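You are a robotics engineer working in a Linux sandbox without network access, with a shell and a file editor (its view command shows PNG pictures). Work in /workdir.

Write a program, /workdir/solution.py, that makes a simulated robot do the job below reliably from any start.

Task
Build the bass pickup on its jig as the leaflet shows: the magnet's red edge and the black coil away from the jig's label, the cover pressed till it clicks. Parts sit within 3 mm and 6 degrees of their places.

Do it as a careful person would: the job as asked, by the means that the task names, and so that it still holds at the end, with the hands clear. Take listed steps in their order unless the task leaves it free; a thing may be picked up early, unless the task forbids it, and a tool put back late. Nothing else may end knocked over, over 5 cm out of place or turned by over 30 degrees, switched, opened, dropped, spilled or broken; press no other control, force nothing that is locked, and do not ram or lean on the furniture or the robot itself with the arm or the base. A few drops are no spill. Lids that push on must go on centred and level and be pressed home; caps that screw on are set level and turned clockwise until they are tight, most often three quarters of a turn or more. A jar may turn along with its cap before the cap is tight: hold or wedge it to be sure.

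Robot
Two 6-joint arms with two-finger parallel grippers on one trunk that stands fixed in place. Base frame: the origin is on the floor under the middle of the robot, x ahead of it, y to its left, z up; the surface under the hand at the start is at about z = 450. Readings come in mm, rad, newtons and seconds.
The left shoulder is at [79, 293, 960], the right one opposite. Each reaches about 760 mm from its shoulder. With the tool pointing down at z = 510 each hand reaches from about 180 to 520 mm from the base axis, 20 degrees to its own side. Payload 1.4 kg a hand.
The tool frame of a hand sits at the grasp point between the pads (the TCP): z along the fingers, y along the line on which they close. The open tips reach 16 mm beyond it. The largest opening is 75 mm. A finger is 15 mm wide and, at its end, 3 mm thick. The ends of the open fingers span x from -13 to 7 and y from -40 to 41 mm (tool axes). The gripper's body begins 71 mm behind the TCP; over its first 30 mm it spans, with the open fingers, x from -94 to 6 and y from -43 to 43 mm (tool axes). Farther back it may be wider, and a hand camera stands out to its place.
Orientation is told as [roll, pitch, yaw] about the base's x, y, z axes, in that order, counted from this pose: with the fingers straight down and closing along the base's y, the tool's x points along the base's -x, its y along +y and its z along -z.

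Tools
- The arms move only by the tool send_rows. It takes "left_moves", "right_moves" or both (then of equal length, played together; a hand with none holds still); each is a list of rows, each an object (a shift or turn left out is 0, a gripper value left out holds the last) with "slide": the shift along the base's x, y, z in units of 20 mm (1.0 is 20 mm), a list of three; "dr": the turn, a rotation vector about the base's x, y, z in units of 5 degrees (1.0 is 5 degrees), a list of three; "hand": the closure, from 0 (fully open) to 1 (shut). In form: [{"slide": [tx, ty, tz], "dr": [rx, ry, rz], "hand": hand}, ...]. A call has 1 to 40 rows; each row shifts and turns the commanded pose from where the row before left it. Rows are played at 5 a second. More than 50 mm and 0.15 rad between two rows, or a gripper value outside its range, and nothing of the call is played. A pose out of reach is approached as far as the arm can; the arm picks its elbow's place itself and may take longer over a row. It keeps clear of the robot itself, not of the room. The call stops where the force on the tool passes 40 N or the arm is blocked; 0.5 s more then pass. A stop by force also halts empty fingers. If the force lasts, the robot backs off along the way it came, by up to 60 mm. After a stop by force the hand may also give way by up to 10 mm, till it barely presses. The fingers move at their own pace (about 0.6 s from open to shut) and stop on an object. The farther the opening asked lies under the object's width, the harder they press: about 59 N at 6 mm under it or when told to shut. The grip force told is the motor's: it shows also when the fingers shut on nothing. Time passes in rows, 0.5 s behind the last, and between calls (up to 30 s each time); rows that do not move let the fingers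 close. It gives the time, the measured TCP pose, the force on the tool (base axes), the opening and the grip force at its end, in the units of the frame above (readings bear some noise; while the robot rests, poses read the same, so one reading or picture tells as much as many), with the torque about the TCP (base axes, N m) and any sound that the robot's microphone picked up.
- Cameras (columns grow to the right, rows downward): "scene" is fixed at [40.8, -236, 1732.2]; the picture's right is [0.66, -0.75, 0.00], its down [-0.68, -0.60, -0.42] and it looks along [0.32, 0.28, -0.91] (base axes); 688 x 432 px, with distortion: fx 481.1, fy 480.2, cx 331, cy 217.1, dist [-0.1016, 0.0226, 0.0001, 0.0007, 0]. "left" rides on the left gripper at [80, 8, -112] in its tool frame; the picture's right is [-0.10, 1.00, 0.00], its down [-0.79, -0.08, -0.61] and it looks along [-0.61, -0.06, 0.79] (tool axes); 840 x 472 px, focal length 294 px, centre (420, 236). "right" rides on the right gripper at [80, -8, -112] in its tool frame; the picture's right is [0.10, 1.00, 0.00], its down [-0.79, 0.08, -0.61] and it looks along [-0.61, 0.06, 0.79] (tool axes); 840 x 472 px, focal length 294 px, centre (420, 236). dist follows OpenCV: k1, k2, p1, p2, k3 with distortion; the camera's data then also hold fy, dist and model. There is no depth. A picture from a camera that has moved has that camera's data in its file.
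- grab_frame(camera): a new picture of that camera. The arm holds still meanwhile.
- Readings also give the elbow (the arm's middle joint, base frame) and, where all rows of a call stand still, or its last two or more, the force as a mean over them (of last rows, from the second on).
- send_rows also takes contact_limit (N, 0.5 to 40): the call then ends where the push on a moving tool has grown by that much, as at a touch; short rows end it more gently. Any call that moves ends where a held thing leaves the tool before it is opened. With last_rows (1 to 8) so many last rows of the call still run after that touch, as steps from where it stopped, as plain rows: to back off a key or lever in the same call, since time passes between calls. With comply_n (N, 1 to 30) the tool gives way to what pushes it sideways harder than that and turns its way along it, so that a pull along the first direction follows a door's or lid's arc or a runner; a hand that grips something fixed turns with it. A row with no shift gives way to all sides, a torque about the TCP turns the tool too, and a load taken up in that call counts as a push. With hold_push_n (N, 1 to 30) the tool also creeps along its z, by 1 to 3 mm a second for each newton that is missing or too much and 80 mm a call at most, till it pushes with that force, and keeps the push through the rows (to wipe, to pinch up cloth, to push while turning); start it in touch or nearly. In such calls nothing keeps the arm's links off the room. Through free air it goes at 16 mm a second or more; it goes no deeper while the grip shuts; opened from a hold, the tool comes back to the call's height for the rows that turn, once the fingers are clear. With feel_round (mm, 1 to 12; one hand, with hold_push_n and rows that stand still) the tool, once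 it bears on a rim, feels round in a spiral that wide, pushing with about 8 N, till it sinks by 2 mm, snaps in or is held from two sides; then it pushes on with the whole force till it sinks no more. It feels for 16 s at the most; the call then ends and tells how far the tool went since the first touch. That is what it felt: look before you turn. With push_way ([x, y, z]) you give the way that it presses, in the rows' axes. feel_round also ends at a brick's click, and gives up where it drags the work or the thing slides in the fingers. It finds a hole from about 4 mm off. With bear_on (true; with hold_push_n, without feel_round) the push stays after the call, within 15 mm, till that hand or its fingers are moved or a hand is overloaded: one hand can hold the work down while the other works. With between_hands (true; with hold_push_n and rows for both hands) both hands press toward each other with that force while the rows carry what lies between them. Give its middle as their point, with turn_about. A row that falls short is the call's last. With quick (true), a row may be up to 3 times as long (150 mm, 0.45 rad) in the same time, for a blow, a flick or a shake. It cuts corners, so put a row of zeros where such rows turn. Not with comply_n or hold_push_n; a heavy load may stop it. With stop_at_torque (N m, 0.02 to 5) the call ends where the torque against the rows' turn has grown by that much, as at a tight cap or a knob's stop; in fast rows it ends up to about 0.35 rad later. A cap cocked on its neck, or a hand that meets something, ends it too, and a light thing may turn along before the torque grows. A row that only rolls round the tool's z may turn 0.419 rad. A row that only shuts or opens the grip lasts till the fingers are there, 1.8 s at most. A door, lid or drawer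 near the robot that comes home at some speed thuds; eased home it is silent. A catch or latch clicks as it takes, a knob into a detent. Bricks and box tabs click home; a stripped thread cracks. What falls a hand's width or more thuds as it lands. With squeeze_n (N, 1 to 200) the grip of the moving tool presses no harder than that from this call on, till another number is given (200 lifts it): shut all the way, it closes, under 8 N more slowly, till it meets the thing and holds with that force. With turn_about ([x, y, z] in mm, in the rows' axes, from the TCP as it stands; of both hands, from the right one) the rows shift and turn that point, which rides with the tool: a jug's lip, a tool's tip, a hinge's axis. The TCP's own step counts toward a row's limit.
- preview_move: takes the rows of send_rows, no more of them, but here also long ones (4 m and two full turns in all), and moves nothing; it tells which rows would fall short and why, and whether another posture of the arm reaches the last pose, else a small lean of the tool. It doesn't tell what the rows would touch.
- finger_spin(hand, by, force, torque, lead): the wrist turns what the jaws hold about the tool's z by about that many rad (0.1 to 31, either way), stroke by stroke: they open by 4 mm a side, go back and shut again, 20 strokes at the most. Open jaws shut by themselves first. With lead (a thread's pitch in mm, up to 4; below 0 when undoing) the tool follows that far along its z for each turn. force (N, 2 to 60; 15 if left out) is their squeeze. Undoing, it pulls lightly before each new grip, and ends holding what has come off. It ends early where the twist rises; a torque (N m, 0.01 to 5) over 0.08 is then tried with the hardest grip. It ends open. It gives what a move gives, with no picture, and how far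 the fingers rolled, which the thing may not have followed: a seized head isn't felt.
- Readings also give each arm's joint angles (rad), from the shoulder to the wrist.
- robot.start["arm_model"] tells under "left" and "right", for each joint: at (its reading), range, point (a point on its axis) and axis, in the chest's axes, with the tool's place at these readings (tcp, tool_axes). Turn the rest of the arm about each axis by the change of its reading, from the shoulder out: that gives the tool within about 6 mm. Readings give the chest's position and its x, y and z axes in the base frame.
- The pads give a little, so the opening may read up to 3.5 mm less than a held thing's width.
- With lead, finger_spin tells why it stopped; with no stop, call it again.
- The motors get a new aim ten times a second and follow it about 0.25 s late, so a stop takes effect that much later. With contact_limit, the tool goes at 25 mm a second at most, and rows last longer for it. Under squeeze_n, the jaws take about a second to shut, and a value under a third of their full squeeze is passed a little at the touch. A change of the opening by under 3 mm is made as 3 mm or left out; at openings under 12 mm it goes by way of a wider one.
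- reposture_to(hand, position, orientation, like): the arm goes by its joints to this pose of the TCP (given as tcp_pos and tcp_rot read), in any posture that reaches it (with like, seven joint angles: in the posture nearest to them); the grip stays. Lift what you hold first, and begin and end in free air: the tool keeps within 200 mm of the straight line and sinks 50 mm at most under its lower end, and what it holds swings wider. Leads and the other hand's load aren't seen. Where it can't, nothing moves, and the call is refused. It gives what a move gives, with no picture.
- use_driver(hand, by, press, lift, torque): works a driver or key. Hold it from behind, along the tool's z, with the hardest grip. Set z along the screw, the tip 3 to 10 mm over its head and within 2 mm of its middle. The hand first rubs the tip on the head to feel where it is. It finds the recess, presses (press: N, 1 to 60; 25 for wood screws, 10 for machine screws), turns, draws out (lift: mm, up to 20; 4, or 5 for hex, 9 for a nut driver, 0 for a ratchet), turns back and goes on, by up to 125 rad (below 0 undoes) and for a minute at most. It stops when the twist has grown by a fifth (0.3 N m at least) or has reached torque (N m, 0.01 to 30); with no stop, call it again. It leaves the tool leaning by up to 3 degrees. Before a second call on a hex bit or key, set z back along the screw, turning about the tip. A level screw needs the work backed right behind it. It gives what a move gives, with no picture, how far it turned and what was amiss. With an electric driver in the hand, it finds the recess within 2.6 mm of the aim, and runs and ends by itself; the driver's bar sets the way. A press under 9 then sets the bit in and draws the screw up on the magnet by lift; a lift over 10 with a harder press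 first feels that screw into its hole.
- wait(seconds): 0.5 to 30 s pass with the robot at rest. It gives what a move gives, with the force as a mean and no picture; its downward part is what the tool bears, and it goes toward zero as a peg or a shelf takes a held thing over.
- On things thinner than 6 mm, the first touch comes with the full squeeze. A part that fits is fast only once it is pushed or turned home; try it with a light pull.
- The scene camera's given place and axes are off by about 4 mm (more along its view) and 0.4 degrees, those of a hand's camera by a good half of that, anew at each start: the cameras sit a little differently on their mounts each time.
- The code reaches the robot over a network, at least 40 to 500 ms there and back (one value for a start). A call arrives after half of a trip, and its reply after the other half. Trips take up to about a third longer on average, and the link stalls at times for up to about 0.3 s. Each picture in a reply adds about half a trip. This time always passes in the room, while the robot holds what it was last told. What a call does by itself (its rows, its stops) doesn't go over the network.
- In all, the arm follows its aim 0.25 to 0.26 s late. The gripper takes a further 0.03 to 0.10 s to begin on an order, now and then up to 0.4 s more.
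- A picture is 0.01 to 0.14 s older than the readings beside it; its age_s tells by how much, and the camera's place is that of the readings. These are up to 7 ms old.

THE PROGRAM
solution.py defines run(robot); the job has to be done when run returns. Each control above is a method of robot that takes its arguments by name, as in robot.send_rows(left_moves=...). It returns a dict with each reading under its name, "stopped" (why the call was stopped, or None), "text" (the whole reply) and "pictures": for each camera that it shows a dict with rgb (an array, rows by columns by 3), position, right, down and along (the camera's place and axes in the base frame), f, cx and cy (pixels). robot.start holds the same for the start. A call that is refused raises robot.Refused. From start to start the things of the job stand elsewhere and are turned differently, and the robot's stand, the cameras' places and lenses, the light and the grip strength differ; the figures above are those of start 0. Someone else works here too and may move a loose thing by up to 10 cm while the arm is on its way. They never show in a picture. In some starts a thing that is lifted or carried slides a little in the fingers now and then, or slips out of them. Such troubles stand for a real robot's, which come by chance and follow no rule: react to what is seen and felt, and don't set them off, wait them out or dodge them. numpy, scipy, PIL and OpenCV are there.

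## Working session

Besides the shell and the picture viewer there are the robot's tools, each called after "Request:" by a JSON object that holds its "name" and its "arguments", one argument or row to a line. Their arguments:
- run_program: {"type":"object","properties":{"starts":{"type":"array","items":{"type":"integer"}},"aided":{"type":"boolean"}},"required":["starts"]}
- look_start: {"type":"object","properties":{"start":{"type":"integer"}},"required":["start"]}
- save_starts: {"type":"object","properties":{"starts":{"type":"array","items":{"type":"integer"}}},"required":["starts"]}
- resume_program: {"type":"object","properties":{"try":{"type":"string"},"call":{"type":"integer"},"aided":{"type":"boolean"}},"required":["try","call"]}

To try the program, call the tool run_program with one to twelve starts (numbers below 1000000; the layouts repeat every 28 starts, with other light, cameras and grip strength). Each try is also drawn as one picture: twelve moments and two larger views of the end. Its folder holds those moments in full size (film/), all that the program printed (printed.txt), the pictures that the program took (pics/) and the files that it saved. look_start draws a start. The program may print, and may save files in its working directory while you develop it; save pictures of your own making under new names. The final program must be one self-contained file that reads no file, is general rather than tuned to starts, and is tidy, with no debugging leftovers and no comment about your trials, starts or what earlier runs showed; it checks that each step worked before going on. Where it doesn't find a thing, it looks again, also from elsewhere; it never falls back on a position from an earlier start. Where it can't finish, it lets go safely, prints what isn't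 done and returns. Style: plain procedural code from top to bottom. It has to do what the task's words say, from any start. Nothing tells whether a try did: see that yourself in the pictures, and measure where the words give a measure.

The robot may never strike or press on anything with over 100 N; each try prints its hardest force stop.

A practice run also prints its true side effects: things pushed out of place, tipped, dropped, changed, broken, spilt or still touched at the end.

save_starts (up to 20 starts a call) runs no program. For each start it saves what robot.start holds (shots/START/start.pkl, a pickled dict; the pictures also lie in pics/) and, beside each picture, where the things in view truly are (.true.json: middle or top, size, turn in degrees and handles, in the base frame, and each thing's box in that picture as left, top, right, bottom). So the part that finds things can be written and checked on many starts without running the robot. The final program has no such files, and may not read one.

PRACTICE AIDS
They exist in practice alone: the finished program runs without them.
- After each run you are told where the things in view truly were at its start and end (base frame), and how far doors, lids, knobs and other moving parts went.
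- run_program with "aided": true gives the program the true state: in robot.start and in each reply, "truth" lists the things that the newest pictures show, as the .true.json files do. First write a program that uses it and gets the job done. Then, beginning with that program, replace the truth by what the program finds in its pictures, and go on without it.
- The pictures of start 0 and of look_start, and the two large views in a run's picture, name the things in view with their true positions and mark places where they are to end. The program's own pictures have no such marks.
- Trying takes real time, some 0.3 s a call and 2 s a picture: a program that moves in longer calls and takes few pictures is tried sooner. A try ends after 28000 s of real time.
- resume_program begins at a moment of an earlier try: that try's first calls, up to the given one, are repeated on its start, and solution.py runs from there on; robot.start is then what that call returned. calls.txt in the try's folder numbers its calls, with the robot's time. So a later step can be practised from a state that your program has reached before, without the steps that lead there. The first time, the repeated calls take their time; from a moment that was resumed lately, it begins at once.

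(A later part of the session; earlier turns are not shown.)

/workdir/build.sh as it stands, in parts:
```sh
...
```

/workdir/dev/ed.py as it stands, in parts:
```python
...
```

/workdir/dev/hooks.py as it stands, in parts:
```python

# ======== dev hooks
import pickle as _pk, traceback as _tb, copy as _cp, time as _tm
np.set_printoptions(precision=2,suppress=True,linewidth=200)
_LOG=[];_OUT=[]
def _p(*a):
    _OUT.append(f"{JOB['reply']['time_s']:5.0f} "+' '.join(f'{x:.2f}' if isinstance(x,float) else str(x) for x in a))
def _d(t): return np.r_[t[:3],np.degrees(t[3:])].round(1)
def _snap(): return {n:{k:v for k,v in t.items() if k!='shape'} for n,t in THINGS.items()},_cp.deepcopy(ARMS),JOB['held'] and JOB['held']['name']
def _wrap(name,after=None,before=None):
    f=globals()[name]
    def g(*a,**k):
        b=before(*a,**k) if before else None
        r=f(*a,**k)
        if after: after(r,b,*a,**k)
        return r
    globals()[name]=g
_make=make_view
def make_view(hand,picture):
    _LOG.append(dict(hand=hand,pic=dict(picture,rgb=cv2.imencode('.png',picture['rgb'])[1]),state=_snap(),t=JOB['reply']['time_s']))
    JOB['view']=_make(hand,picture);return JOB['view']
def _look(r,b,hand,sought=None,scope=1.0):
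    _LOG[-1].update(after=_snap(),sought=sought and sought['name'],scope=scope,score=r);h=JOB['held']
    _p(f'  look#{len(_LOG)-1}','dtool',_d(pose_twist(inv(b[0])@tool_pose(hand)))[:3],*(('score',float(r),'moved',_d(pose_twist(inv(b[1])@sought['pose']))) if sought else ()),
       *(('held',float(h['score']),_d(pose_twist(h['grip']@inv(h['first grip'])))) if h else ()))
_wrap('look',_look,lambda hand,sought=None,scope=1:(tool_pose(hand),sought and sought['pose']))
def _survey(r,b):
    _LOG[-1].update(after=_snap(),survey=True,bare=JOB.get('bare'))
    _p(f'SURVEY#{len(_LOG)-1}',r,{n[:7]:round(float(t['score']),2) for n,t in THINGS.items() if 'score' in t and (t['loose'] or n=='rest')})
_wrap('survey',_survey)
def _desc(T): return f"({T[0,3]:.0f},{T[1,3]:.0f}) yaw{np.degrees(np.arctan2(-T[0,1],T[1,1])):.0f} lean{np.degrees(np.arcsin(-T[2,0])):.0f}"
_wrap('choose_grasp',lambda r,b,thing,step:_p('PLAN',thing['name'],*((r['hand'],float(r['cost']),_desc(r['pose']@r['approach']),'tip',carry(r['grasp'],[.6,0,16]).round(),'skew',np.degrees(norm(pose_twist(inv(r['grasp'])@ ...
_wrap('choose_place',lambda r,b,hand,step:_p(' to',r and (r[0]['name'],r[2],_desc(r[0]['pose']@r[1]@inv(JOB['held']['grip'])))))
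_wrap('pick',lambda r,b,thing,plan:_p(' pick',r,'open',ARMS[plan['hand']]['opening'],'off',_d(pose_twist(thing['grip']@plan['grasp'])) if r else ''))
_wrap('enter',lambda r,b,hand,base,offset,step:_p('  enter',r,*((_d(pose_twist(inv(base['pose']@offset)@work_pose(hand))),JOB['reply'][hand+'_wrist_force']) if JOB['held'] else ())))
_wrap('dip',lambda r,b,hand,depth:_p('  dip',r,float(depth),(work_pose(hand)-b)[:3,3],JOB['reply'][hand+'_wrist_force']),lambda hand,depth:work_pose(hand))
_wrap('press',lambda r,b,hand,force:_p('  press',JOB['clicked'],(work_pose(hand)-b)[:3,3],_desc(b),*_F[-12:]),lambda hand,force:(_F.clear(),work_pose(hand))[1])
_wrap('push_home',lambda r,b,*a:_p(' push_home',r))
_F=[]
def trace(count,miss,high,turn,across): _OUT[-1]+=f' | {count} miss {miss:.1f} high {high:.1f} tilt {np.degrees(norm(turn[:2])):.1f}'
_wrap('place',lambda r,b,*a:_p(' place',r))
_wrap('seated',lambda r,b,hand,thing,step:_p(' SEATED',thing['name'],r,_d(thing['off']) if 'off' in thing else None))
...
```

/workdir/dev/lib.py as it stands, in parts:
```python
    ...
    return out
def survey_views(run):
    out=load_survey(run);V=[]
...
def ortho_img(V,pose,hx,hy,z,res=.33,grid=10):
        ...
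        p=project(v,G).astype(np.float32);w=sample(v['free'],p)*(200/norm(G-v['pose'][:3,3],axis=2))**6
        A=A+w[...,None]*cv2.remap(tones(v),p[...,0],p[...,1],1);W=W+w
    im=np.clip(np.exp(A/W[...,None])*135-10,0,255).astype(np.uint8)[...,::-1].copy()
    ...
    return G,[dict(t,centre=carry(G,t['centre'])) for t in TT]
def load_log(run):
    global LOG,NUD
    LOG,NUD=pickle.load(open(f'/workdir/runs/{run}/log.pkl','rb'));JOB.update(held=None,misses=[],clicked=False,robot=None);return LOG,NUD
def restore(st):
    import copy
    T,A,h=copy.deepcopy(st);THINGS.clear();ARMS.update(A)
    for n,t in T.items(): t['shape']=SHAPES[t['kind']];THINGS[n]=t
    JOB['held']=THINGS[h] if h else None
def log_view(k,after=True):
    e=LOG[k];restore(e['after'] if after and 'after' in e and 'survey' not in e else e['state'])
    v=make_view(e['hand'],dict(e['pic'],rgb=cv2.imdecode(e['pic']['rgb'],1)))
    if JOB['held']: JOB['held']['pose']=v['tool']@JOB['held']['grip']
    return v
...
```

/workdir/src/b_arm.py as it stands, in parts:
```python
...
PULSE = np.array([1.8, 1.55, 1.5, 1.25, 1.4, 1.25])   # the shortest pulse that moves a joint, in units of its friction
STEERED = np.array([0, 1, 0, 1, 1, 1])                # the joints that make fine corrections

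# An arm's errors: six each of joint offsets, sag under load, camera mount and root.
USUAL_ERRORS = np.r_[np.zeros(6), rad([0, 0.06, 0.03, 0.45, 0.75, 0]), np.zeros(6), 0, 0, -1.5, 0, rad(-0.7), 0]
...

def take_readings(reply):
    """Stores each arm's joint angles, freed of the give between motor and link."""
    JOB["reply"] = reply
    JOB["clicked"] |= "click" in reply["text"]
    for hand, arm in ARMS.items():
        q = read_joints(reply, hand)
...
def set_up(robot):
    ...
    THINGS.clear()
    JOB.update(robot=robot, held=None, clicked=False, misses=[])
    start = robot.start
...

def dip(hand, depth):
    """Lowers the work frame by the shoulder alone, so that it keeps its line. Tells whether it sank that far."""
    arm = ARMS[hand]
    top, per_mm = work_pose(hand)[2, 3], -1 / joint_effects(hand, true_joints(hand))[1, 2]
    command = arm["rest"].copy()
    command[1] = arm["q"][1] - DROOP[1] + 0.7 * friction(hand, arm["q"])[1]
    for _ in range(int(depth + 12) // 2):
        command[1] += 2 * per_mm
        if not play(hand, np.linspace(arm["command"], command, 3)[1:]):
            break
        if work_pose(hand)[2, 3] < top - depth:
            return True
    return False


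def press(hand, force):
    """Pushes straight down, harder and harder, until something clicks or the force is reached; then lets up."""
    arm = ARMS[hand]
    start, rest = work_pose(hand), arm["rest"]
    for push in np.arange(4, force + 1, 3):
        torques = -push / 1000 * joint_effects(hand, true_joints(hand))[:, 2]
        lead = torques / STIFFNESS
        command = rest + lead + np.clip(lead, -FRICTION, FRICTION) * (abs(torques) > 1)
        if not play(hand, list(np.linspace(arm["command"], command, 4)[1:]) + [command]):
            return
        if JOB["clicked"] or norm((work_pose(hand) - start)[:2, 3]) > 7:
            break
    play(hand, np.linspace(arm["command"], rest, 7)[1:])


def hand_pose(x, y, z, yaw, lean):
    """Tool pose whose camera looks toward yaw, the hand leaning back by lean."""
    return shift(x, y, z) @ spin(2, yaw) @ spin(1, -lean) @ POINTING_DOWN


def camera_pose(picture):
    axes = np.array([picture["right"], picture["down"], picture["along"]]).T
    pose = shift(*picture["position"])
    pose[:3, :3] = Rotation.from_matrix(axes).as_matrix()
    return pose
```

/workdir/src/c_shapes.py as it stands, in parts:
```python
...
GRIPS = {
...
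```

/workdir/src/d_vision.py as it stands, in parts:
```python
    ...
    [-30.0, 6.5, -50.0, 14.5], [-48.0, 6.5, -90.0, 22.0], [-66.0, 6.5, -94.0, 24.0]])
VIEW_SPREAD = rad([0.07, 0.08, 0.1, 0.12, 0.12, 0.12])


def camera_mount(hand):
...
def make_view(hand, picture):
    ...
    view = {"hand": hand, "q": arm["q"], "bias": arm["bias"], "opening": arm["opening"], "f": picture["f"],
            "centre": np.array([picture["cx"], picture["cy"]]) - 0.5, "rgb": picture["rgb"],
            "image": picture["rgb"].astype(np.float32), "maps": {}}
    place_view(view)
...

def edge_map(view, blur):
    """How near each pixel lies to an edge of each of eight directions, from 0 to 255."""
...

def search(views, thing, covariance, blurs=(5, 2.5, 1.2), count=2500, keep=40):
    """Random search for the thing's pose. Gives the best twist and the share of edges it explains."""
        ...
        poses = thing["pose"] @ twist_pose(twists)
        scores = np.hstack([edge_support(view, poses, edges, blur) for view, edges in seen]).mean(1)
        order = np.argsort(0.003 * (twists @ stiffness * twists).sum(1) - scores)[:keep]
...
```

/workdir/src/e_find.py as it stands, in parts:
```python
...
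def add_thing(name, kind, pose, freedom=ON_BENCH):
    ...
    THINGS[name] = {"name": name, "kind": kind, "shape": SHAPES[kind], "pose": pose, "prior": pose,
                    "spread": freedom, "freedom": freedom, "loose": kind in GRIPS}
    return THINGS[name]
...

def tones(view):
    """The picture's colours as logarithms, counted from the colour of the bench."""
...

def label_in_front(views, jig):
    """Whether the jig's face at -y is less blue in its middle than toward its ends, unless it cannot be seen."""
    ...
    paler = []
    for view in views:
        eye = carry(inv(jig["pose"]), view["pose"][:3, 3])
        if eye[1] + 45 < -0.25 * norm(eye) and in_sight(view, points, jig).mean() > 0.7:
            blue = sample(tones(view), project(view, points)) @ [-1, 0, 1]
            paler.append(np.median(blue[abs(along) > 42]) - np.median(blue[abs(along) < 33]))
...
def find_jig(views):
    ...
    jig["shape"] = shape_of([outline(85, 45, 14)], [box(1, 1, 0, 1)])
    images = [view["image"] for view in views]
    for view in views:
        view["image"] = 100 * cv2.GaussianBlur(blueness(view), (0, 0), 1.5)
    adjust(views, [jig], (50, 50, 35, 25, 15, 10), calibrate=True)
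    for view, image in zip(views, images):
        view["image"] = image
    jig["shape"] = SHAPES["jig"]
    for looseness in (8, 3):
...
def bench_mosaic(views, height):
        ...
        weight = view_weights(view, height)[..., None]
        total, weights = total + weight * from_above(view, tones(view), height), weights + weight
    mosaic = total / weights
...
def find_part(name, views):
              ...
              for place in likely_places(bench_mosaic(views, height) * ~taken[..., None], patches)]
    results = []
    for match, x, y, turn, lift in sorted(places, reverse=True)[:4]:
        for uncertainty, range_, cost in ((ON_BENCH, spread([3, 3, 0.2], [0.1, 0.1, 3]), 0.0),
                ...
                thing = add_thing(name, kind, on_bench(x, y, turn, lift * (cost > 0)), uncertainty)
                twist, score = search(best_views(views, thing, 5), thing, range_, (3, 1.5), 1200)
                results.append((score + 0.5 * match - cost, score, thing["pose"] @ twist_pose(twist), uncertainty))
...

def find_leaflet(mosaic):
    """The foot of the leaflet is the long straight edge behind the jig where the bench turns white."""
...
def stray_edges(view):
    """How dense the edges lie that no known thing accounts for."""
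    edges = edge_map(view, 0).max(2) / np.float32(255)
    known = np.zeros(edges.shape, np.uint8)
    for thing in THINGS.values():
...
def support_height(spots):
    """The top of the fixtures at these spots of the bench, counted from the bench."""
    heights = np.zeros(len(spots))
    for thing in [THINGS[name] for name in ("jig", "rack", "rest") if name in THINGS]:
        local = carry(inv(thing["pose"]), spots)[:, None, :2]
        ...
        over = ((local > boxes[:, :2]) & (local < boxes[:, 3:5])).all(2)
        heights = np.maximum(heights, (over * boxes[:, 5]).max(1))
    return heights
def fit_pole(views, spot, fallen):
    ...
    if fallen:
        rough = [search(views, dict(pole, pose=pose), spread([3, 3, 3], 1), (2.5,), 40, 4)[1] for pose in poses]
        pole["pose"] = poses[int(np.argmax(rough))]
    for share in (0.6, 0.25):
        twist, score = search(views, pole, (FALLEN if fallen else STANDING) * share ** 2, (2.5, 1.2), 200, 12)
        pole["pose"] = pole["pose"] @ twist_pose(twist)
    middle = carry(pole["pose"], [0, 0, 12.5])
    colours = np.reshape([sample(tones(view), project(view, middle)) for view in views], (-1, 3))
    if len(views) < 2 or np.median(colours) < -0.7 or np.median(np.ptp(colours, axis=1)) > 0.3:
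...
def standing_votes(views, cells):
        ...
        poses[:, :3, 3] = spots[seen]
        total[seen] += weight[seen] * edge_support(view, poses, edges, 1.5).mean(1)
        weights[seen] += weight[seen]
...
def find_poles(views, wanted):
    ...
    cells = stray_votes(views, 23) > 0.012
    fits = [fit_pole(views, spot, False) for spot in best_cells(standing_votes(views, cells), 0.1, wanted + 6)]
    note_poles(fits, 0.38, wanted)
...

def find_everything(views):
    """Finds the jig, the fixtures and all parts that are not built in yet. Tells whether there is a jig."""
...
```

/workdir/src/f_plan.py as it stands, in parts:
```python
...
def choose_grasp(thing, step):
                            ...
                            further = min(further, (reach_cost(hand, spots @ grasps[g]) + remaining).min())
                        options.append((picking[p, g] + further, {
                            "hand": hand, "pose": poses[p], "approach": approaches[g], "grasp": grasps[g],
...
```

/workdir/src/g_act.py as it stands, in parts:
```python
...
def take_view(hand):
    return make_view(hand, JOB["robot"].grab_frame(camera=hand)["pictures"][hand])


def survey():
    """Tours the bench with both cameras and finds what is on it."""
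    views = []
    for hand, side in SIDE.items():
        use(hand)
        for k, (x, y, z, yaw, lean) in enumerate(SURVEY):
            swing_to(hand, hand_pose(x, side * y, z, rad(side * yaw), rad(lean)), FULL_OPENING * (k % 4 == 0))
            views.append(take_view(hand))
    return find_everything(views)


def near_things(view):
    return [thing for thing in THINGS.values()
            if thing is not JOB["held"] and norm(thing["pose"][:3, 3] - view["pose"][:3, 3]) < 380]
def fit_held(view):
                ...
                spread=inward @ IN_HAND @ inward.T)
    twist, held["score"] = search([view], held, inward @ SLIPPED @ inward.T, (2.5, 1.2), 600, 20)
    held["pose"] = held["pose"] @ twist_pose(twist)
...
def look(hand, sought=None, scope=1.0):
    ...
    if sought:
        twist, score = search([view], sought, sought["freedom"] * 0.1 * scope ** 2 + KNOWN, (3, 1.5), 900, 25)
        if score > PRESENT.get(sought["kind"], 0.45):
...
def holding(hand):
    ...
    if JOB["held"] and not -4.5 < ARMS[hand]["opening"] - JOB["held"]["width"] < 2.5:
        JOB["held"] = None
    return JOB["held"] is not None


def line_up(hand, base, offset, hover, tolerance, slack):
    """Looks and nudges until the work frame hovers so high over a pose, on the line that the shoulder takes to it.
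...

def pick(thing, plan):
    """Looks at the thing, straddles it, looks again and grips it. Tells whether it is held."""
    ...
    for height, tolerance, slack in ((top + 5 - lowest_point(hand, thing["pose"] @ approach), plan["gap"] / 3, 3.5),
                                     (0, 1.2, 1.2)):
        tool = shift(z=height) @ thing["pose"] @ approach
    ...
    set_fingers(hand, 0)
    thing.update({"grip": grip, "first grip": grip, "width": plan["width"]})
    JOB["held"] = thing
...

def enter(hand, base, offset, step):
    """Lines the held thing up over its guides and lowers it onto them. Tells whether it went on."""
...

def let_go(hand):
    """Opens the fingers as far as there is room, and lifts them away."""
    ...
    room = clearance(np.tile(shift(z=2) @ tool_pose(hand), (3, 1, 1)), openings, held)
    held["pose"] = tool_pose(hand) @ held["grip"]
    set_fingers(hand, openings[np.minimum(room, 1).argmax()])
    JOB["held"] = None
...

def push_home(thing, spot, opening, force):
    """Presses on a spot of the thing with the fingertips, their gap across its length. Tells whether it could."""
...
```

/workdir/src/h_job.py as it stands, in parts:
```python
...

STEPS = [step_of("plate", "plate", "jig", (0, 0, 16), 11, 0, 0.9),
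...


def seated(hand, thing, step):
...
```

```bash
cd /workdir && python - <<'E'
import sys;sys.path.insert(0,'dev')
from ed import *
# ---- memory and speed
sub(D,'''"centre": np.array([picture["cx"], picture["cy"]]) - 0.5, "rgb": picture["rgb"],
            "image": picture["rgb"].astype(np.float32), "maps": {}}''','''"centre": np.array([picture["cx"], picture["cy"]]) - 0.5, "rgb": picture["rgb"], "image": picture["rgb"]}''')
sub(D,'''0.12, 0.12, 0.12])
''','''0.12, 0.12, 0.12])
COARSE, MEDIUM, FINE = 5.6, 2.8, 1.4   # blurs of the edge maps, in pixels
''')
between(D,'def edge_map','def search','''def edge_maps(view):
    """For each blur, how near each spot lies to an edge of each of eight directions, from 0 to 255."""
    if "maps" not in view:
        logs = cv2.GaussianBlur(np.log(view["rgb"] + np.float32(25)), (0, 0), 0.8)
        across, down = cv2.Sobel(logs, -1, 1, 0, scale=0.125), cv2.Sobel(logs, -1, 0, 1, scale=0.125)
        a, b = (cv2.transform(square, np.ones((1, 3))) for square in (across ** 2 - down ** 2, 2 * across * down))
        slope, angle = np.sqrt(np.hypot(a, b)), np.arctan2(b, a) / 2
        rows, columns = np.indices(slope.shape, np.float32)
        beside = [cv2.remap(slope, columns + s * np.cos(angle), rows + s * np.sin(angle), cv2.INTER_LINEAR)
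                  for s in (-1, 1, -3, 3)]
        power = np.maximum(slope - np.minimum(*beside[2:]), 0) ** 2
        strength = 255 * power / (power + 0.02 ** 2) * (view["free"] & (slope >= np.maximum(*beside[:2])))
        ridge = strength > 1
        apart = abs((angle[ridge, None] / np.pi * 8 - np.arange(8, dtype=np.float32) + 4) % 8 - 4)
        shares = strength[ridge, None] * np.clip(1.6 - 1.25 * apart, 0, 1)
        view["maps"], view["edges"] = {}, strength.astype(np.uint8)
        for blur in (COARSE, MEDIUM, FINE):
            cells = np.zeros([int(size / blur) + 1 for size in slope.shape] + [8], np.float32)
            np.add.at(cells, tuple(((index[ridge] + 0.5) / blur).astype(int) for index in (rows, columns)), shares)
            view["maps"][blur] = np.minimum(cv2.GaussianBlur(cells, (0, 0), 0.9) * (2.4 / blur), 255).astype(np.uint8)
    return view["maps"]


def edge_support(view, poses, edges, blur):
    """For each of many poses, the sum of the picture's support for the edge points, each from 0 to 1."""
    if len(poses) > 1000:
        return np.hstack([edge_support(view, half, edges, blur) for half in np.array_split(poses, 2)])
    relative = (inv(view["pose"]) @ poses)[:, :3].transpose(1, 0, 2).astype(np.float32)
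    edges = edges.T.astype(np.float32)
    points, ways = relative[..., :3] @ edges[:3] + relative[..., 3:], relative[..., :3] @ edges[3:]
    rays = points[:2] / points[2]
    along = ways[:2] - rays * ways[2]
    bins = (np.arctan2(along[0], -along[1]) * (8 / np.pi) + 8.5).astype(np.int8) % 8
    cells = rays * (view["f"] / blur) + np.float32((view["centre"] + 0.5) / blur - 0.5)[:, None, None]
    return sample(edge_maps(view)[blur], cells.transpose(1, 2, 0), bins).sum(1) / 255


''')
sub(D,'blurs=(5, 2.5, 1.2)','blurs=(COARSE, MEDIUM, FINE)')
sub(D,'''np.hstack([edge_support(view, poses, edges, blur) for view, edges in seen]).mean(1)''','''sum(edge_support(view, poses, edges, blur) for view, edges in seen) / len(slopes)''')
between(F,'def tones','def label_in_front','''def tones(view, colours):
    """Colours of the picture as logarithms, counted from the colour of the bench."""
    if "bench" not in view:
        pixels = project(view, GRID[40:220:4, 60:320:4].reshape(-1, 3))
        seen = sample(view["rgb"], pixels)[sample(view["free"], pixels)]
        view["bench"] = np.median(seen if len(seen) else view["rgb"].reshape(-1, 3), axis=0).astype(np.float32)
    return np.log((colours + np.float32(10)) / (view["bench"] + 10))


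def smooth(view):
    return cv2.GaussianBlur(view["rgb"], (0, 0), 0.7)


def tones_at(view, points):
    return tones(view, sample(smooth(view), project(view, points)))


def blueness(view):
    return np.clip((cv2.transform(tones(view, smooth(view)), np.array([[-1, 0, 1]])) - 0.3) / 0.25, 0, 1)


''')
sub(F,'sample(tones(view), project(view, points)) @','tones_at(view, points) @')
sub(F,'''    images = [view["image"] for view in views]
''','')
sub(F,'100 * cv2.GaussianBlur(blueness(view), (0, 0), 1.5)','(100 * cv2.GaussianBlur(blueness(view), (0, 0), 1.5)).astype(np.uint8)')
sub(F,'''    for view, image in zip(views, images):
        view["image"] = image
''','''    for view in views:
        view["image"] = view["rgb"]
''')
sub(F,'weight * from_above(view, tones(view), height)','weight * tones(view, from_above(view, smooth(view), height))')
sub(F,'range_, (3, 1.5), 1200','range_, (MEDIUM, FINE), 1200')
sub(F,'''    edges = edge_map(view, 0).max(2) / np.float32(255)
''','''    edge_maps(view)
    edges = view["edges"] / np.float32(255)
''')
sub(F,'(2.5,), 40, 4','(MEDIUM,), 40, 4')
sub(F,'(2.5, 1.2), 200, 12','(MEDIUM, FINE), 200, 12')
sub(F,'sample(tones(view), project(view, middle)) for','tones_at(view, middle) for')
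sub(F,'edge_support(view, poses, edges, 1.5).mean(1)','edge_support(view, poses, edges, FINE) / len(edges)')
sub(G,'(2.5, 1.2), 600, 20','(MEDIUM, FINE), 600, 20')
sub(G,'(3, 1.5), 900, 25','(MEDIUM, FINE), 900, 25')
L='/workdir/dev/lib.py'
sub(L,"cv2.remap(tones(v),p[...,0],p[...,1],1)","tones(v,cv2.remap(v['rgb'],p[...,0],p[...,1],1))")
between(L,'def load_log','def restore','''def load_log(run):
    global LOG,PICS
    f=open(f'/workdir/runs/{run}/log.pkl','rb');LOG=[]
    try:
        while 1: LOG.append(pickle.load(f))
    except (EOFError,pickle.UnpicklingError): pass
    if isinstance(LOG[0],tuple): LOG=LOG[0][0]
    for e in LOG: e['pic'].pop('rgb',0)
    PICS=sorted((p for p in glob.glob(f'/workdir/runs/{run}/pics/*.png') if '/000_' not in p),key=lambda p:int(os.path.basename(p).split('_')[0]))
    JOB.update(held=None,misses=[],clicked=False,robot=None,lost={},setbacks=0);return LOG,None
''')
sub(L,"rgb=cv2.imdecode(e['pic']['rgb'],1)))\n    if JOB","rgb=cv2.imread(PICS[k])[...,::-1].copy()))\n    if JOB")
E
sed -i "/e\['pic'\]=None/d" tmp/p1.py; OMP_NUM_THREADS=1 python tmp/p1.py | cut -c1-450 | grep -v "^$" | head -24 | sed 's#/nix.*site-packages##'
```

```text
rss 292.764
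{'jig': 0.0, 'rack': 0.77, 'cover': 0.67, 'ring': 0.73, 'cream coil': 0.59, 'black coil': 0.61, 'magnet': 0.66, 'plate': 0.65, 'rest': 0.78, 'leaflet': 0.0, 'pole 1': 0.61, 'pole 2': 0.55, 'pole 3': 0.52, 'pole 4': 0.51, 'pole 5': 0.5, 'pole 6': 0.46, 'pole 7': 0.46, 'pole 8': 0.43}
         4937122 function calls (4864560 primitive calls) in 27.567 seconds
   Ordered by: cumulative time
   List reduced from 375 to 28 due to restriction <28>
   ncalls  tottime  percall  cumtime  percall filename:lineno(function)
        1    0.001    0.001   27.567   27.567 /workdir/src/e_find.py:328(find_everything)
        1    0.064    0.064   10.042   10.042 /workdir/src/e_find.py:72(find_jig)
      126    0.270    0.002   10.019    0.080 /workdir/src/d_vision.py:240(search)
        8    0.014    0.002    9.891    1.236 /workdir/src/e_find.py:177(find_part)
      941    0.021    0.000    9.719    0.010 {built-in method builtins.sum}
4254/2914    3.250    0.001    8.888    0.003 /workdir/src/d_vision.py:226(edge_support)
     3810    0.012    0.000    8.641    0.002 /workdir/src/d_vision.py:252(<genexpr>)
       56    0.002    0.000    6.879    0.123 /workdir/src/d_vision.py:260(align_view)
        4    0.175    0.044    5.411    1.353 /workdir/src/d_vision.py:161(adjust)
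     3394    0.050    0.000    4.743    0.001 /workdir/src/d_vision.py:93(visible_edges)
     3612    1.340    0.000    3.374    0.001 /workdir/src/d_vision.py:203(edge_maps)
       10    0.781    0.078    3.142    0.314 /workdir/src/e_find.py:143(likely_places)
       11    0.339    0.031    3.016    0.274 /workdir/src/e_find.py:132(bench_mosaic)
     3401    0.219    0.000    2.841    0.001 /workdir/src/d_vision.py:82(in_sight)
        1    0.000    0.000    2.814    2.814 /workdir/src/e_find.py:310(find_poles)
    17134    1.115    0.000    2.717    0.000 /workdir/src/d_vision.py:55(behind_boxes)
    14515    1.486    0.000    2.270    0.000 /workdir/src/d_vision.py:48(sample)
   131292    2.229    0.000    2.229    0.000 {method 'reduce' of 'numpy.ufunc' objects}
```

```bash
cd /workdir && python - <<'E'
import sys;sys.path.insert(0,'dev')
from ed import *
sub(D,'(0, 0), 0.9) * (2.4 / blur)','(0, 0), 0.95) * (2.6 / blur)')
# ---- arm
sub(B,'JOB.update(robot=robot, held=None, clicked=False, misses=[])','JOB.update(robot=robot, held=None, clicked=False, misses=[], setbacks=0, let_go={})')
sub(B,'''    JOB["clicked"] |= "click" in reply["text"]
    for hand''','''    listen(reply)
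    for hand''')
sub(B,'def take_readings','''def listen(reply):
    JOB["clicked"] |= any(sound in reply["text"] for sound in ("click", "snap"))


def take_readings''')
between(B,'def dip','def hand_pose','''def dip(hand, depth):
    """Lowers the work frame, or raises it, by the shoulder alone. Tells whether it went that far."""
    arm, way = ARMS[hand], np.sign(depth)
    goal, per_mm = work_pose(hand)[2, 3] - depth, -1 / joint_effects(hand, true_joints(hand))[1, 2]
    command = arm["rest"].copy()
    command[1] = arm["q"][1] - DROOP[1] + 0.6 * way * friction(hand, arm["q"])[1]
    for _ in range(int(abs(depth) / 1.5) + 9):
        command[1] += 1.5 * way * per_mm
        if not play(hand, np.linspace(arm["command"], command, 3)[1:]):
            return False
        arrived = way * (work_pose(hand)[2, 3] - goal) < 0
        if arrived:
            break
    command[1] = arm["q"][1] + RESTING[1]
    arm["rest"] = command
    play(hand, np.linspace(arm["command"], command, 4)[1:])
    return arrived


def draw(hand, way):
    """Draws the work frame sideways by the wrist alone, which then goes on pulling at what has stopped it."""
    arm = ARMS[hand]
    change = np.linalg.solve(joint_effects(hand, true_joints(hand))[3:, [0, 1, 3]].T, np.r_[way[:2], 0])
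    arm["rest"] = arm["rest"].copy()
    arm["rest"][3:] = arm["q"][3:] + change + np.sign(change) * FRICTION[3:]
    play(hand, np.linspace(arm["command"], arm["rest"], 9)[1:])


def press(hand, force):
    """Pushes straight down, harder and harder, until just after a click or up to the force; then lets up."""
    arm = ARMS[hand]
    start, rest = work_pose(hand), arm["rest"]
    for push in np.arange(4, force + 1, 3):
        heard = JOB["clicked"]
        torques = -push / 1000 * joint_effects(hand, true_joints(hand))[:, 2]
        lead = torques / STIFFNESS
        command = rest + lead + np.clip(lead, -FRICTION, FRICTION) * (abs(torques) > 1)
        if not play(hand, list(np.linspace(arm["command"], command, 4)[1:]) + [command]):
            return
        if heard and push > 15 or norm((work_pose(hand) - start)[:2, 3]) > 8:
            break
    play(hand, np.linspace(arm["command"], rest, 7)[1:])


''')
# ---- handling
sub(G,'''    return make_view(hand, JOB["robot"].grab_frame(camera=hand)["pictures"][hand])''','''    reply = JOB["robot"].grab_frame(camera=hand)
    listen(reply)
    return make_view(hand, reply["pictures"][hand])''')
between(G,'def survey','def near_things','''def survey():
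    """Tours the bench with both cameras, each time a little differently, and gives the views."""
    views = []
    for hand, side in SIDE.items():
        use(hand)
        for k, stop in enumerate(SURVEY):
            x, y, z, yaw, lean = stop + RNG.uniform(-1, 1, 5) * [10, 25, 5, 10, 3] * (JOB["setbacks"] > 0)
            swing_to(hand, hand_pose(x, side * y, z, rad(side * yaw), rad(lean)), FULL_OPENING * (k % 4 == 0))
            views.append(take_view(hand))
    return views


''')
between(G,'def line_up','def pick','''def hover_over(hand, pose, height):
    """Slides the work frame to this height over a pose, on the line that the shoulder takes down to it."""
    q = joints_for(hand, pose @ inv(work_frame()))
    if np.isnan(q).any():
        return False
    q[1] += height / joint_effects(hand, q)[1, 2]
    return slide_to(hand, tool_at(hand, q))


def line_up(hand, base, offset, hover, tolerance, slack):
    """Looks and nudges until the work frame hovers so high over a pose, on the line that the shoulder takes to it.

    The pose is an offset from a base thing. The tolerance holds across that line, the slack along it; both
    are eased from look to look. Tells whether they were met.
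    """
    held = JOB["held"]
    span = 20 if not held else held["shape"]["size"][0] * (held["kind"] != "pole")
    for count in range(24):
        if held:
            look(hand)
        if not (holding(hand) if held else still_there(hand, base, 0.5)):
            return False
        goal, here = base["pose"] @ offset, work_pose(hand)
        turn = Rotation.from_matrix(goal[:3, :3] @ here[:3, :3].T).as_rotvec()
        effects = joint_effects(hand, true_joints(hand)) * [1, 1, 1, span] * STEERED[:, None]
        change = np.linalg.lstsq(effects.T, np.r_[(goal - here)[:3, 3], span * turn[2]], rcond=None)[0]
        across = change[3:] @ effects[3:]
        across -= effects[1] * across[2] / effects[1, 2]
        miss, high, ease = norm(across[:2]) + abs(across[3]), (here - goal)[2, 3] - hover, 1.06 ** count
        trace(count, miss, high, turn, across)
        if miss > 9 or norm(turn[:2]) > rad(3.5) * ease:
            hover_over(hand, goal, hover)
        elif abs(high) > slack * ease:
            dip(hand, high - np.sign(high))
        elif miss > tolerance * ease:
            needed = abs(change) * norm(effects, axis=1) > 0.35 * tolerance * ease
            nudge(hand, np.clip(change, -0.012, 0.012) * needed * WRIST)
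        else:
            return True
    return False


''')
sub(B,'''STEERED = np.array([0, 1, 0, 1, 1, 1])                # the joints that make fine corrections
''','''STEERED = np.array([0, 1, 0, 1, 1, 1])                # the joints that make fine corrections
WRIST = np.array([0, 0, 0, 1, 1, 1])
''')
sub(G,'(0, 1.2, 1.2)):','(0, 1.2, 2.2 if thing["kind"] == "pole" else 1.4)):')
sub(G,'"width": plan["width"]})','"width": plan["width"], "stuck": False})')
sub(G,'''< 2.5:
        JOB["held"] = None''','''< 2.5:
        JOB["let_go"][JOB["held"]["name"]] = work_pose(hand)
        JOB["held"] = None''')
between(G,'def enter','def let_go','''def lower_on(hand, base, offset, step):
    """Lines the held thing up over its guides and lowers it onto them. Tells whether it went on."""
    entry = offset @ shift(z=step["entry"])
    return (hover_over(hand, base["pose"] @ entry, HOVER + 1)
            and line_up(hand, base, entry, HOVER, step["tolerance"], 2.7)
            and dip(hand, height_over(hand, base, entry) + 1.5))


def hook_on(hand, base, offset, step):
    """Hooks the held frame's far corner over its guide, draws it against the guide and lowers the rest.

    Tells whether it went on.
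    """
    corner = np.where(inv(work_frame())[:2, 3] > 0, -1, 1)
    entry = offset @ shift(z=step["entry"])
    hooked = entry @ twist_pose([*4 * corner, 0, -corner[1] * rad(4.5), corner[0] * rad(2.7), 0])
    if not (hover_over(hand, base["pose"] @ hooked, 9) and line_up(hand, base, hooked, 8, step["tolerance"], 2.5)):
        return False
    dip(hand, height_over(hand, base, entry) - 2)
    for _ in range(3):
        draw(hand, (base["pose"] @ entry @ shift(*-5 * corner) - work_pose(hand))[:3, 3])
        if dip(hand, height_over(hand, base, entry) + 1.5):
            return True
    return False


def enter(hand, base, offset, step):
    """Sets the held thing on its guides and takes it down them. Tells whether it is seen to have gone down."""
    if not (hook_on if step["kind"] == "ring" else lower_on)(hand, base, offset, step):
        return False
    slide_to(hand, tool_for(base, offset, step["drop"] - 1.5), 2)
    look(hand)
    return holding(hand) and height_over(hand, base, offset) < step["entry"] - 1.5


''')
sub(G,'''    held["pose"] = tool_pose(hand) @ held["grip"]
    set_fingers''','''    held["pose"] = JOB["let_go"][held["name"]] = work_pose(hand)
    set_fingers''')
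between(G,'def push_home',None,'''def push_home(thing, force):
    """Presses on the thing's highest part with shut fingertips. Gives the hand that did it, or None."""
    boxes = thing["shape"]["boxes"]
    tops = np.c_[(boxes[:, :2] + boxes[:, 3:5]) / 2, boxes[:, 5]]
    spot = tops[carry(thing["pose"], tops)[:, 2].argmax()]
    options = []
    for hand in SIDE:
        for offset in [hand_pose(*spot, rad(yaw), rad(lean)) for yaw in range(0, 360, 15) for lean in range(-10, 31, 5)]:
            tool = thing["pose"] @ offset @ inv(work_frame())
            cost = pose_cost(hand, (shift(z=6) @ tool)[None], 0)[0]
            if np.isfinite(cost) and not np.isnan(joints_for(hand, tool)).any():
                options.append((cost + abs(joint_effects(hand, joints_for(hand, tool))[3:, 2]).max() / 20, hand, offset))
    if not options:
        return None
    _, hand, offset = min(options, key=lambda option: option[0])
    use(hand)
    swing_to(hand, raised(hand, tool_for(thing, offset, 0)), 0)
    look(hand)
    if hover_over(hand, thing["pose"] @ offset, 8) and line_up(hand, thing, offset, 6, 1.5, 3):
        dip(hand, 10)
        press(hand, force)
    slide_to(hand, raised(hand, tool_pose(hand)), 5)
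    set_fingers(hand, FULL_OPENING)
    return hand


''')
sub(P,'options.append((picking[p, g] + further, {','options.append((picking[p, g] + further + RNG.uniform(0, JOB["setbacks"]), {')
# ---- finding
between(F,'def find_everything',None,'''def find_everything(views, step):
    """Finds the jig, the fixtures and all parts that are not built in yet. Tells whether there is a jig."""
    for thing in [thing for thing in THINGS.values() if thing["loose"]]:
        del THINGS[thing["name"]]
    if "jig" in THINGS:
        for view in views:
            align_view(view, THINGS["jig"], 3)
        adjust(views, list(THINGS.values()), (3, 2))
        for other in STEPS:
            if other["kind"] == step["kind"] and not done(other) and (other is step or step["kind"] == "pole"):
                find_at_place(views, other)
    elif not find_jig(views):
        return False
    for name in sorted(LOOKS, key=lambda name: name in JOB["let_go"]):
        if name not in THINGS:
            find_part(name, views)
    adjust(views, list(THINGS.values()), (3, 2, 1.5), calibrate=True)
    map_bench(views)
    find_poles(views, 8 - sum(thing["kind"] == "pole" for thing in THINGS.values()))
    for thing in THINGS.values():
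        settle(thing)
    return True


''')
sub(F,'def find_leaflet','''def find_at_place(views, step):
    """Looks for a part on the guides of its step, or seated there."""
    results = []
    for height in np.arange(0, step["entry"], 5):
        thing = add_thing(step["name"], step["kind"], THINGS[step["on"]]["pose"] @ shift(*step["at"]) @ shift(z=height), ON_GUIDES)
        twist, score = search(best_views(views, thing, 6), thing, ON_GUIDES, (MEDIUM, FINE), 600)
        results.append((score, thing["pose"] @ twist_pose(twist)))
        del THINGS[step["name"]]
    score, pose = max(results, key=lambda result: result[0])
    trace2(step, score, pose)
    if score > 0.5:
        add_thing(step["name"], step["kind"], pose, ON_GUIDES)["score"] = score


def find_leaflet''')
sub(F,'KNOWN = ','ON_GUIDES = spread([0.6, 0.6, 3], [2, 2, 0.7])\nKNOWN = ')
between(F,'''    results = []
    for match, x, y, turn, lift''','def find_at_place','''    guesses = []
    for match, x, y, turn, lift in sorted(places, reverse=True)[:4]:
        if match > max(places)[0] - 0.15:
            guesses.append((0.5 * match, on_bench(x, y, turn), ON_BENCH, spread([3, 3, 0.2], [0.1, 0.1, 3]), 1200))
            guesses.append((0.5 * match - 0.06, on_bench(x, y, turn, lift), PROPPED, spread([3, 3, 4], [4, 4, 3]), 1200))
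    if name in JOB["let_go"]:
        pose = JOB["let_go"][name]
        floor = support_height(carry(pose, SHAPES[kind]["edges"][:, :3]))
        guesses += [(0.25, on_bench(*pose[:2, 3], heading(pose), height), PROPPED, spread([12, 12, 5], [12, 9, 12]), 20000)
                    for height in {floor.max(), floor.mean()}]
    results = []
    for bonus, pose, freedom, range_, count in guesses:
        thing = add_thing(name, kind, pose, freedom)
        if count > 1200:
            thing["pose"] = pose @ twist_pose(search(best_views(views, thing, 5), thing, range_, count=count)[0])
        twist, score = search(best_views(views, thing, 5), thing, range_ / (1 + 15 * (count > 1200)), (MEDIUM, FINE), 1200)
        results.append((score + bonus, score, thing["pose"] @ twist_pose(twist), freedom))
        del THINGS[name]
    results = [result for result in results if result[1] > 0.45]
    if results:
        _, score, pose, freedom = max(results, key=lambda result: result[0])
        add_thing(name, kind, pose, freedom)["score"] = score


''')
sub(F,'''"""The top of the fixtures at these spots''','''"""The top of the known things at these spots''')
sub(F,'''for thing in [THINGS[name] for name in ("jig", "rack", "rest") if name in THINGS]:''','''for thing in [thing for thing in THINGS.values() if thing["kind"] not in ("pole", "leaflet")]:''')
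sub(F,'(over * boxes[:, 5]).max(1))','(over * (boxes[:, 5] + thing["pose"][2, 3] - BENCH_Z)).max(1))')
sub(F,'''"loose": kind in GRIPS}''','''"loose": kind in GRIPS, "stuck": False}''')
sub(F,'''    fits = [fit_pole(views, spot, False)''','''    wanted += len(loose_poles())
    fits = [fit_pole(views, spot, False)''')
# ---- job
between(J,'STEPS = [step_of("plate"','         step_of("magnet"','STEPS = [step_of("plate", "plate", "jig", (0, 0, 16), 12.5, 0, 0.9),\n')
sub(J,'23, 18, 0.6)]','23, 18, 1.5)]\nPUSHES = {"pole": 7, "cover": 34, "ring": 10}   # the parts that may be pressed home, and how hard')
between(J,'def seated',None,'''def done(step):
    return step["name"] in THINGS and not THINGS[step["name"]]["loose"]


def parts_for(step):
    return loose_poles() if step["kind"] == "pole" else [THINGS[step["name"]]] if step["name"] in THINGS else []


def nearest_place(thing, step):
    """The pose that completes the step and is nearest to the thing's, and the twist from there to the thing."""
    places = THINGS[step["on"]]["pose"] @ places_for(step)
    place = min(places, key=lambda place: norm(pose_twist(inv(place) @ thing["pose"])[3:]))
    return place, pose_twist(inv(place) @ thing["pose"])


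def on_guides(thing, step):
    off = nearest_place(thing, step)[1]
    return norm(off[:2]) < 3 and off[2] < step["entry"] + 2 and norm(off[3:]) < rad(15)


def seated(thing, step):
    """Whether the thing is seen to lie in its place; if so, it is noted as built in."""
    place, off = nearest_place(thing, step)
    if norm(off[:2]) > 2 or off[2] > (3.5 if step["kind"] == "pole" else 2.2) or norm(off[3:5]) > rad(3):
        return False
    if step["kind"] == "cover" and not JOB["clicked"]:
        return False
    del THINGS[thing["name"]]
    settle(add_thing(step["name"], step["kind"], place, KNOWN))
    THINGS[step["name"]]["loose"] = False
    return True


def inspect(hand, thing):
    """Looks how a thing lies on its guides. Tells whether it is there."""
    thing["freedom"] = ON_GUIDES
    return still_there(hand, thing, 4)


def fetch(step):
    """Picks up a part for the step, first of all one that is stuck there. Gives the hand that holds it, or None."""
    for thing in sorted(parts_for(step), key=lambda thing: not on_guides(thing, step)):
        plan = choose_grasp(thing, step)
        if plan:
            if pick(thing, plan):
                return plan["hand"]
            JOB["misses"].append(carry(thing["pose"], thing["shape"]["size"] * UP / 2))
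            set_fingers(plan["hand"], plan["opening"])
            return None
    return None


def bring(step):
    """Sets a part on the guides of the step, with a change of grip if need be. Gives the part, or None."""
    for _ in range(4):
        hand = fetch(step)
        if not hand:
            return None
        thing = JOB["held"]
        home = inv(THINGS["jig"]["pose"]) @ thing["prior"]
        look(hand)
        base, offset, final = choose_place(hand, step) or (THINGS["jig"], home, False)
        JOB["clicked"] = False
        if not place(hand, base, offset, step if final else None):
            if holding(hand):
                place(hand, THINGS["jig"], home, None)
            return None
        if final:
            return thing if inspect(hand, thing) else None
    return None


def build_in(step):
    """Tries to carry out a step. Tells whether it is done."""
    there = [thing for thing in parts_for(step) if on_guides(thing, step)]
    if there and seated(there[0], step):
        return True
    thing = there[0] if there and step["kind"] in PUSHES and not JOB.get("pressed") else bring(step)
    JOB["pressed"] = False
    for _ in range(3):
        if not thing or not on_guides(thing, step):
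            return False
        if seated(thing, step):
            return True
        hand = step["kind"] in PUSHES and push_home(thing, PUSHES[step["kind"]])
        JOB["pressed"] = True
        if not (hand and inspect(hand, thing)):
            return False
    return seated(thing, step)


def run(robot):
    set_up(robot)
    for hand in SIDE:
        park(hand)
    known = False
    for step in STEPS:
        JOB.update(setbacks=0, pressed=False)
        while not done(step) and JOB["setbacks"] < 6:
            known = (known or find_everything(survey(), step)) and build_in(step)
            JOB["setbacks"] += 1
        if not done(step):
            print("Not done:", ", ".join(step["name"] for step in STEPS if not done(step)))
            break
    for hand in SIDE:
        park(hand)
''')
sub(F,''', "stuck": False}''','}');sub(G,''', "stuck": False})''','})')
open(H,'w').write('''

# ======== dev hooks
import pickle as _pk, traceback as _tb, copy as _cp, time as _tm, resource as _rs
np.set_printoptions(precision=2,suppress=True,linewidth=200);cv2.setNumThreads(1)
_E=[None,-1];_OUT=[];_FL={}
def _p(*a):
    _OUT.append(f"{JOB['reply']['time_s']:5.0f} "+' '.join(f'{x:.2f}' if isinstance(x,float) else str(x) for x in a))
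def _d(t): return np.r_[t[:3],np.degrees(t[3:])].round(1)
def _snap(): return {n:{k:v for k,v in t.items() if k!='shape'} for n,t in THINGS.items()},_cp.deepcopy(ARMS),JOB['held'] and JOB['held']['name']
def _wrap(name,after=None,before=None):
    f=globals()[name]
    def g(*a,**k):
        b=before(*a,**k) if before else None
        r=f(*a,**k)
        if after: after(r,b,*a,**k)
        return r
    globals()[name]=g
def _flush():
    if 'f' not in _FL: _FL['f']=open('log.pkl','wb')
    if _E[0]: _pk.dump(_E[0],_FL['f']);_FL['f'].flush()
    open('out.txt','w').write('\\n'.join(_OUT)+'\\n')
_make=make_view
def make_view(hand,picture):
    _flush();_E[1]+=1
    _E[0]=dict(hand=hand,pic={k:v for k,v in picture.items() if k!='rgb'},state=_snap(),t=JOB['reply']['time_s'],job=_cp.deepcopy({k:v for k,v in JOB.items() if k in('misses','let_go','setbacks')}))
    return _make(hand,picture)
def _look(r,b,hand,sought=None,scope=1.0):
    _E[0].update(after=_snap(),sought=sought and sought['name'],scope=scope,score=r);h=JOB['held']
    _p(f'  look#{_E[1]}','dtool',_d(pose_twist(inv(b[0])@tool_pose(hand)))[:3],*(('score',float(r),'moved',_d(pose_twist(inv(b[1])@sought['pose']))) if sought else ()),
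       *(('held',float(h['score']),_d(pose_twist(h['grip']@inv(h['first grip'])))) if h else ()))
_wrap('look',_look,lambda hand,sought=None,scope=1:(tool_pose(hand),sought and sought['pose']))
def _survey(r,b,views,step):
    _E[0].update(after=_snap(),survey=True,bare=JOB.get('bare'))
    _p(f'SURVEY#{_E[1]}',r,' '.join(f"{n[:7]}:{t['score']:.2f}"+'^'*int(t['freedom'] is PROPPED or t['freedom'] is FALLEN) for n,t in THINGS.items() if 'score' in t and (t['loose'] or n=='rest')))
    bi=[t for t in THINGS.values() if not t['loose'] and t['kind'] in GRIPS]
    if bi: _p(' built',' '.join(f"{t['kind']}:{search(best_views(views,t,6),t,KNOWN,(FINE,),20,4)[1]:.2f}" for t in bi))
_wrap('find_everything',_survey)
def trace2(step,score,pose): _p(' at place',step['name'],float(score),_d(nearest_place({'pose':pose},step)[1]))
def _desc(T): return f"({T[0,3]:.0f},{T[1,3]:.0f}) yaw{np.degrees(np.arctan2(-T[0,1],T[1,1])):.0f} lean{np.degrees(np.arcsin(-T[2,0])):.0f}"
_wrap('choose_grasp',lambda r,b,thing,step:_p('PLAN',thing['name'],*((r['hand'],float(r['cost']),_desc(r['pose']@r['approach']),'tip',carry(r['grasp'],[.6,0,16]).round(),'skew',np.degrees(norm(pose_twist(inv(r['grasp'])@r['approach'])[3:])).round(),'open',round(r['opening'])) if r else ('none',))))
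_wrap('choose_place',lambda r,b,hand,step:_p(' to',r and (r[0]['name'],r[2],_desc(r[0]['pose']@r[1]@inv(JOB['held']['grip'])))))
_wrap('pick',lambda r,b,thing,plan:_p(' pick',r,'open',ARMS[plan['hand']]['opening'],'off',_d(pose_twist(thing['grip']@plan['grasp'])) if r else ''))
_wrap('enter',lambda r,b,hand,base,offset,step:_p('  enter',r,*((_d(pose_twist(inv(base['pose']@offset)@work_pose(hand))),JOB['reply'][hand+'_wrist_force']) if JOB['held'] else ())),lambda hand,base,offset,step:_FL.update(place=base['pose']@offset))
_wrap('dip',lambda r,b,hand,depth:_p('  dip',r,float(depth),(work_pose(hand)-b)[:3,3],JOB['reply'][hand+'_wrist_force']),lambda hand,depth:work_pose(hand))
_wrap('draw',lambda r,b,hand,way:_p('  draw',b,'->',_d(pose_twist(inv(_FL['place'])@work_pose(hand))),JOB['reply'][hand+'_wrist_force']),lambda hand,way:_d(pose_twist(inv(_FL['place'])@work_pose(hand))))
_wrap('press',lambda r,b,hand,force:_p('  press',JOB['clicked'],(work_pose(hand)-b)[:3,3],_desc(b),*[f'{f[2]:.0f}N:{p[2]-b[2,3]:.1f}' for f,p in _F[-12:]]),lambda hand,force:(_F.clear(),work_pose(hand))[1])
_F=[]
def trace(count,miss,high,turn,across): _OUT[-1]+=f' | {count} miss {miss:.1f} high {high:.1f} tilt {np.degrees(norm(turn[:2])):.1f}'
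_wrap('place',lambda r,b,*a:_p(' place',r))
_wrap('seated',lambda r,b,thing,step:_p(' SEATED',step['name'],r,b),lambda thing,step:_d(nearest_place(thing,step)[1]))
_wrap('holding',lambda r,b,hand:b and not r and _p(' LOST',b['name'],ARMS[hand]['opening'],JOB['let_go'][b['name']][:3,3]),lambda hand:JOB['held'])
_wrap('reset_command',None,lambda hand:JOB['reply']['time_s']>3 and _p('  !!CUT',JOB['reply']['stopped']))
def _snd(r,b,hand,*a,**k):
    _F.append((JOB['reply'][hand+'_wrist_force'],work_pose(hand)[:3,3].round(1).tolist()))
    for l in JOB['reply']['text'].split('\\n'):
        if not l.startswith(('left','right','chest','time','stopped')) and l.strip(): _p('  >>',l)
_wrap('play',_snd)
_run=run
def run(robot):
    t0=_tm.time()
    try: _run(robot)
    except Exception: _OUT.append(_tb.format_exc())
    _flush()
    print('real',round(_tm.time()-t0),'cpu',round(_tm.process_time()),'MB',_rs.getrusage(0).ru_maxrss//1000,'seated',sum(map(done,STEPS)),'surveys',sum('SURVEY' in l for l in _OUT),'misses',sum('enter False' in l for l in _OUT),'lost',sum('LOST' in l for l in _OUT),_OUT[-1][-150:] if 'Traceback' in _OUT[-1] else '')
''')
open('dev/lib.py','a').write('''
def trace(*a): pass
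def trace2(step,score,pose): print(' at place',step['name'],round(score,2),nearest_place({'pose':pose},step)[1])
def log_survey(run,last=27,redo=True):
    L,_=load_log(run);V=[log_view(k,False) for k in range(last-27,last+1)]
    JOB.update(L[last].get('job',{'let_go':{}}))
    if redo:
        step=next(s for s in STEPS if not done(s));find_everything(V,step)
        print(' '.join(f"{n[:7]}:{t['score']:.2f}"+'^'*int(t['freedom'] is PROPPED or t['freedom'] is FALLEN) for n,t in THINGS.items() if 'score' in t and (t['loose'] or n=='rest')))
    return V
''')
E
sh build.sh; cat > tmp/p2.py <<'E'
import sys;sys.path.insert(0,'dev')
from lib import *
cv2.setNumThreads(1)
for a in sys.argv[1:]:
    run,last=a.split(':');log_survey(run,int(last))
E
export OMP_NUM_THREADS=1; python tmp/p2.py 021_start7:27 021_start7:166 > tmp/o1 2>&1 & python tmp/p2.py 021_start0:170 014_start21:27 ; wait; cat tmp/o1
```

```text
1839 solution.py
 at place pole in hole 1 of the black coil 0.56 [-0.7  -0.29 -0.14 -0.03  0.04 -0.01]
 at place pole in hole 2 of the black coil 0.57 [ 0.18 -0.16 -0.38 -0.03  0.   -0.01]
 at place pole in hole 3 of the black coil 0.54 [-0.36  0.1  -0.33 -0.01  0.03  0.  ]
 at place pole in hole 4 of the black coil 0.57 [ 1.06 -0.76 -0.37 -0.04 -0.    0.  ]
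 at place pole in hole 1 of the cream coil 0.58 [-0.21  0.87 -5.15  0.03  0.01  0.01]
 at place pole in hole 2 of the cream coil 0.55 [ 0.83 -0.24 -5.62 -0.02 -0.03  0.  ]
 at place pole in hole 3 of the cream coil 0.58 [ 0.11  0.08 -5.44 -0.    0.   -0.  ]
 at place pole in hole 4 of the cream coil 0.6 [-0.05 -0.45 -5.22 -0.    0.01 -0.01]
rest:0.78 pole in:0.56 pole in:0.57 pole in:0.54 pole in:0.57 pole in:0.58 pole in:0.55 pole in:0.58 pole in:0.60 cover:0.78 ring:0.80
cover:0.72 ring:0.75 cream c:0.62 black c:0.63 magnet:0.84 plate:0.75 rest:0.79 pole 1:0.57 pole 2:0.56 pole 3:0.56 pole 4:0.55 pole 5:0.51 pole 6:0.50 pole 7:0.45 pole 8:0.50^
cover:0.75 ring:0.76 cream c:0.54 black c:0.74 plate:0.78^ rest:0.83 pole 1:0.55 pole 2:0.50 pole 3:0.49 pole 4:0.49 pole 5:0.46 pole 6:0.46 pole 7:0.40 pole 8:0.38^
 at place pole in hole 1 of the black coil 0.52 [ 0.33  0.01 -0.57  0.01 -0.    0.01]
 at place pole in hole 2 of the black coil 0.52 [ 0.33 -0.1  -0.8  -0.    0.    0.  ]
 at place pole in hole 3 of the black coil 0.54 [ 0.14 -0.77 -5.35 -0.02 -0.03 -0.  ]
 at place pole in hole 4 of the black coil 0.54 [-0.72 -0.79 -4.88 -0.03  0.03 -0.  ]
 at place pole in hole 1 of the cream coil 0.5 [-0.92  0.44 -5.39  0.02  0.02 -0.  ]
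 at place pole in hole 2 of the cream coil 0.51 [-0.23  0.16 -5.3   0.01  0.   -0.  ]
 at place pole in hole 3 of the cream coil 0.53 [-0.41  0.16 -4.56 -0.01  0.01 -0.  ]
 at place pole in hole 4 of the cream coil 0.58 [-0.31  0.48 -4.28  0.    0.01  0.01]
rest:0.83 pole in:0.52 pole in:0.52 pole in:0.54 pole in:0.54 pole in:0.50 pole in:0.51 pole in:0.53 pole in:0.58 cover:0.79 ring:0.83
```

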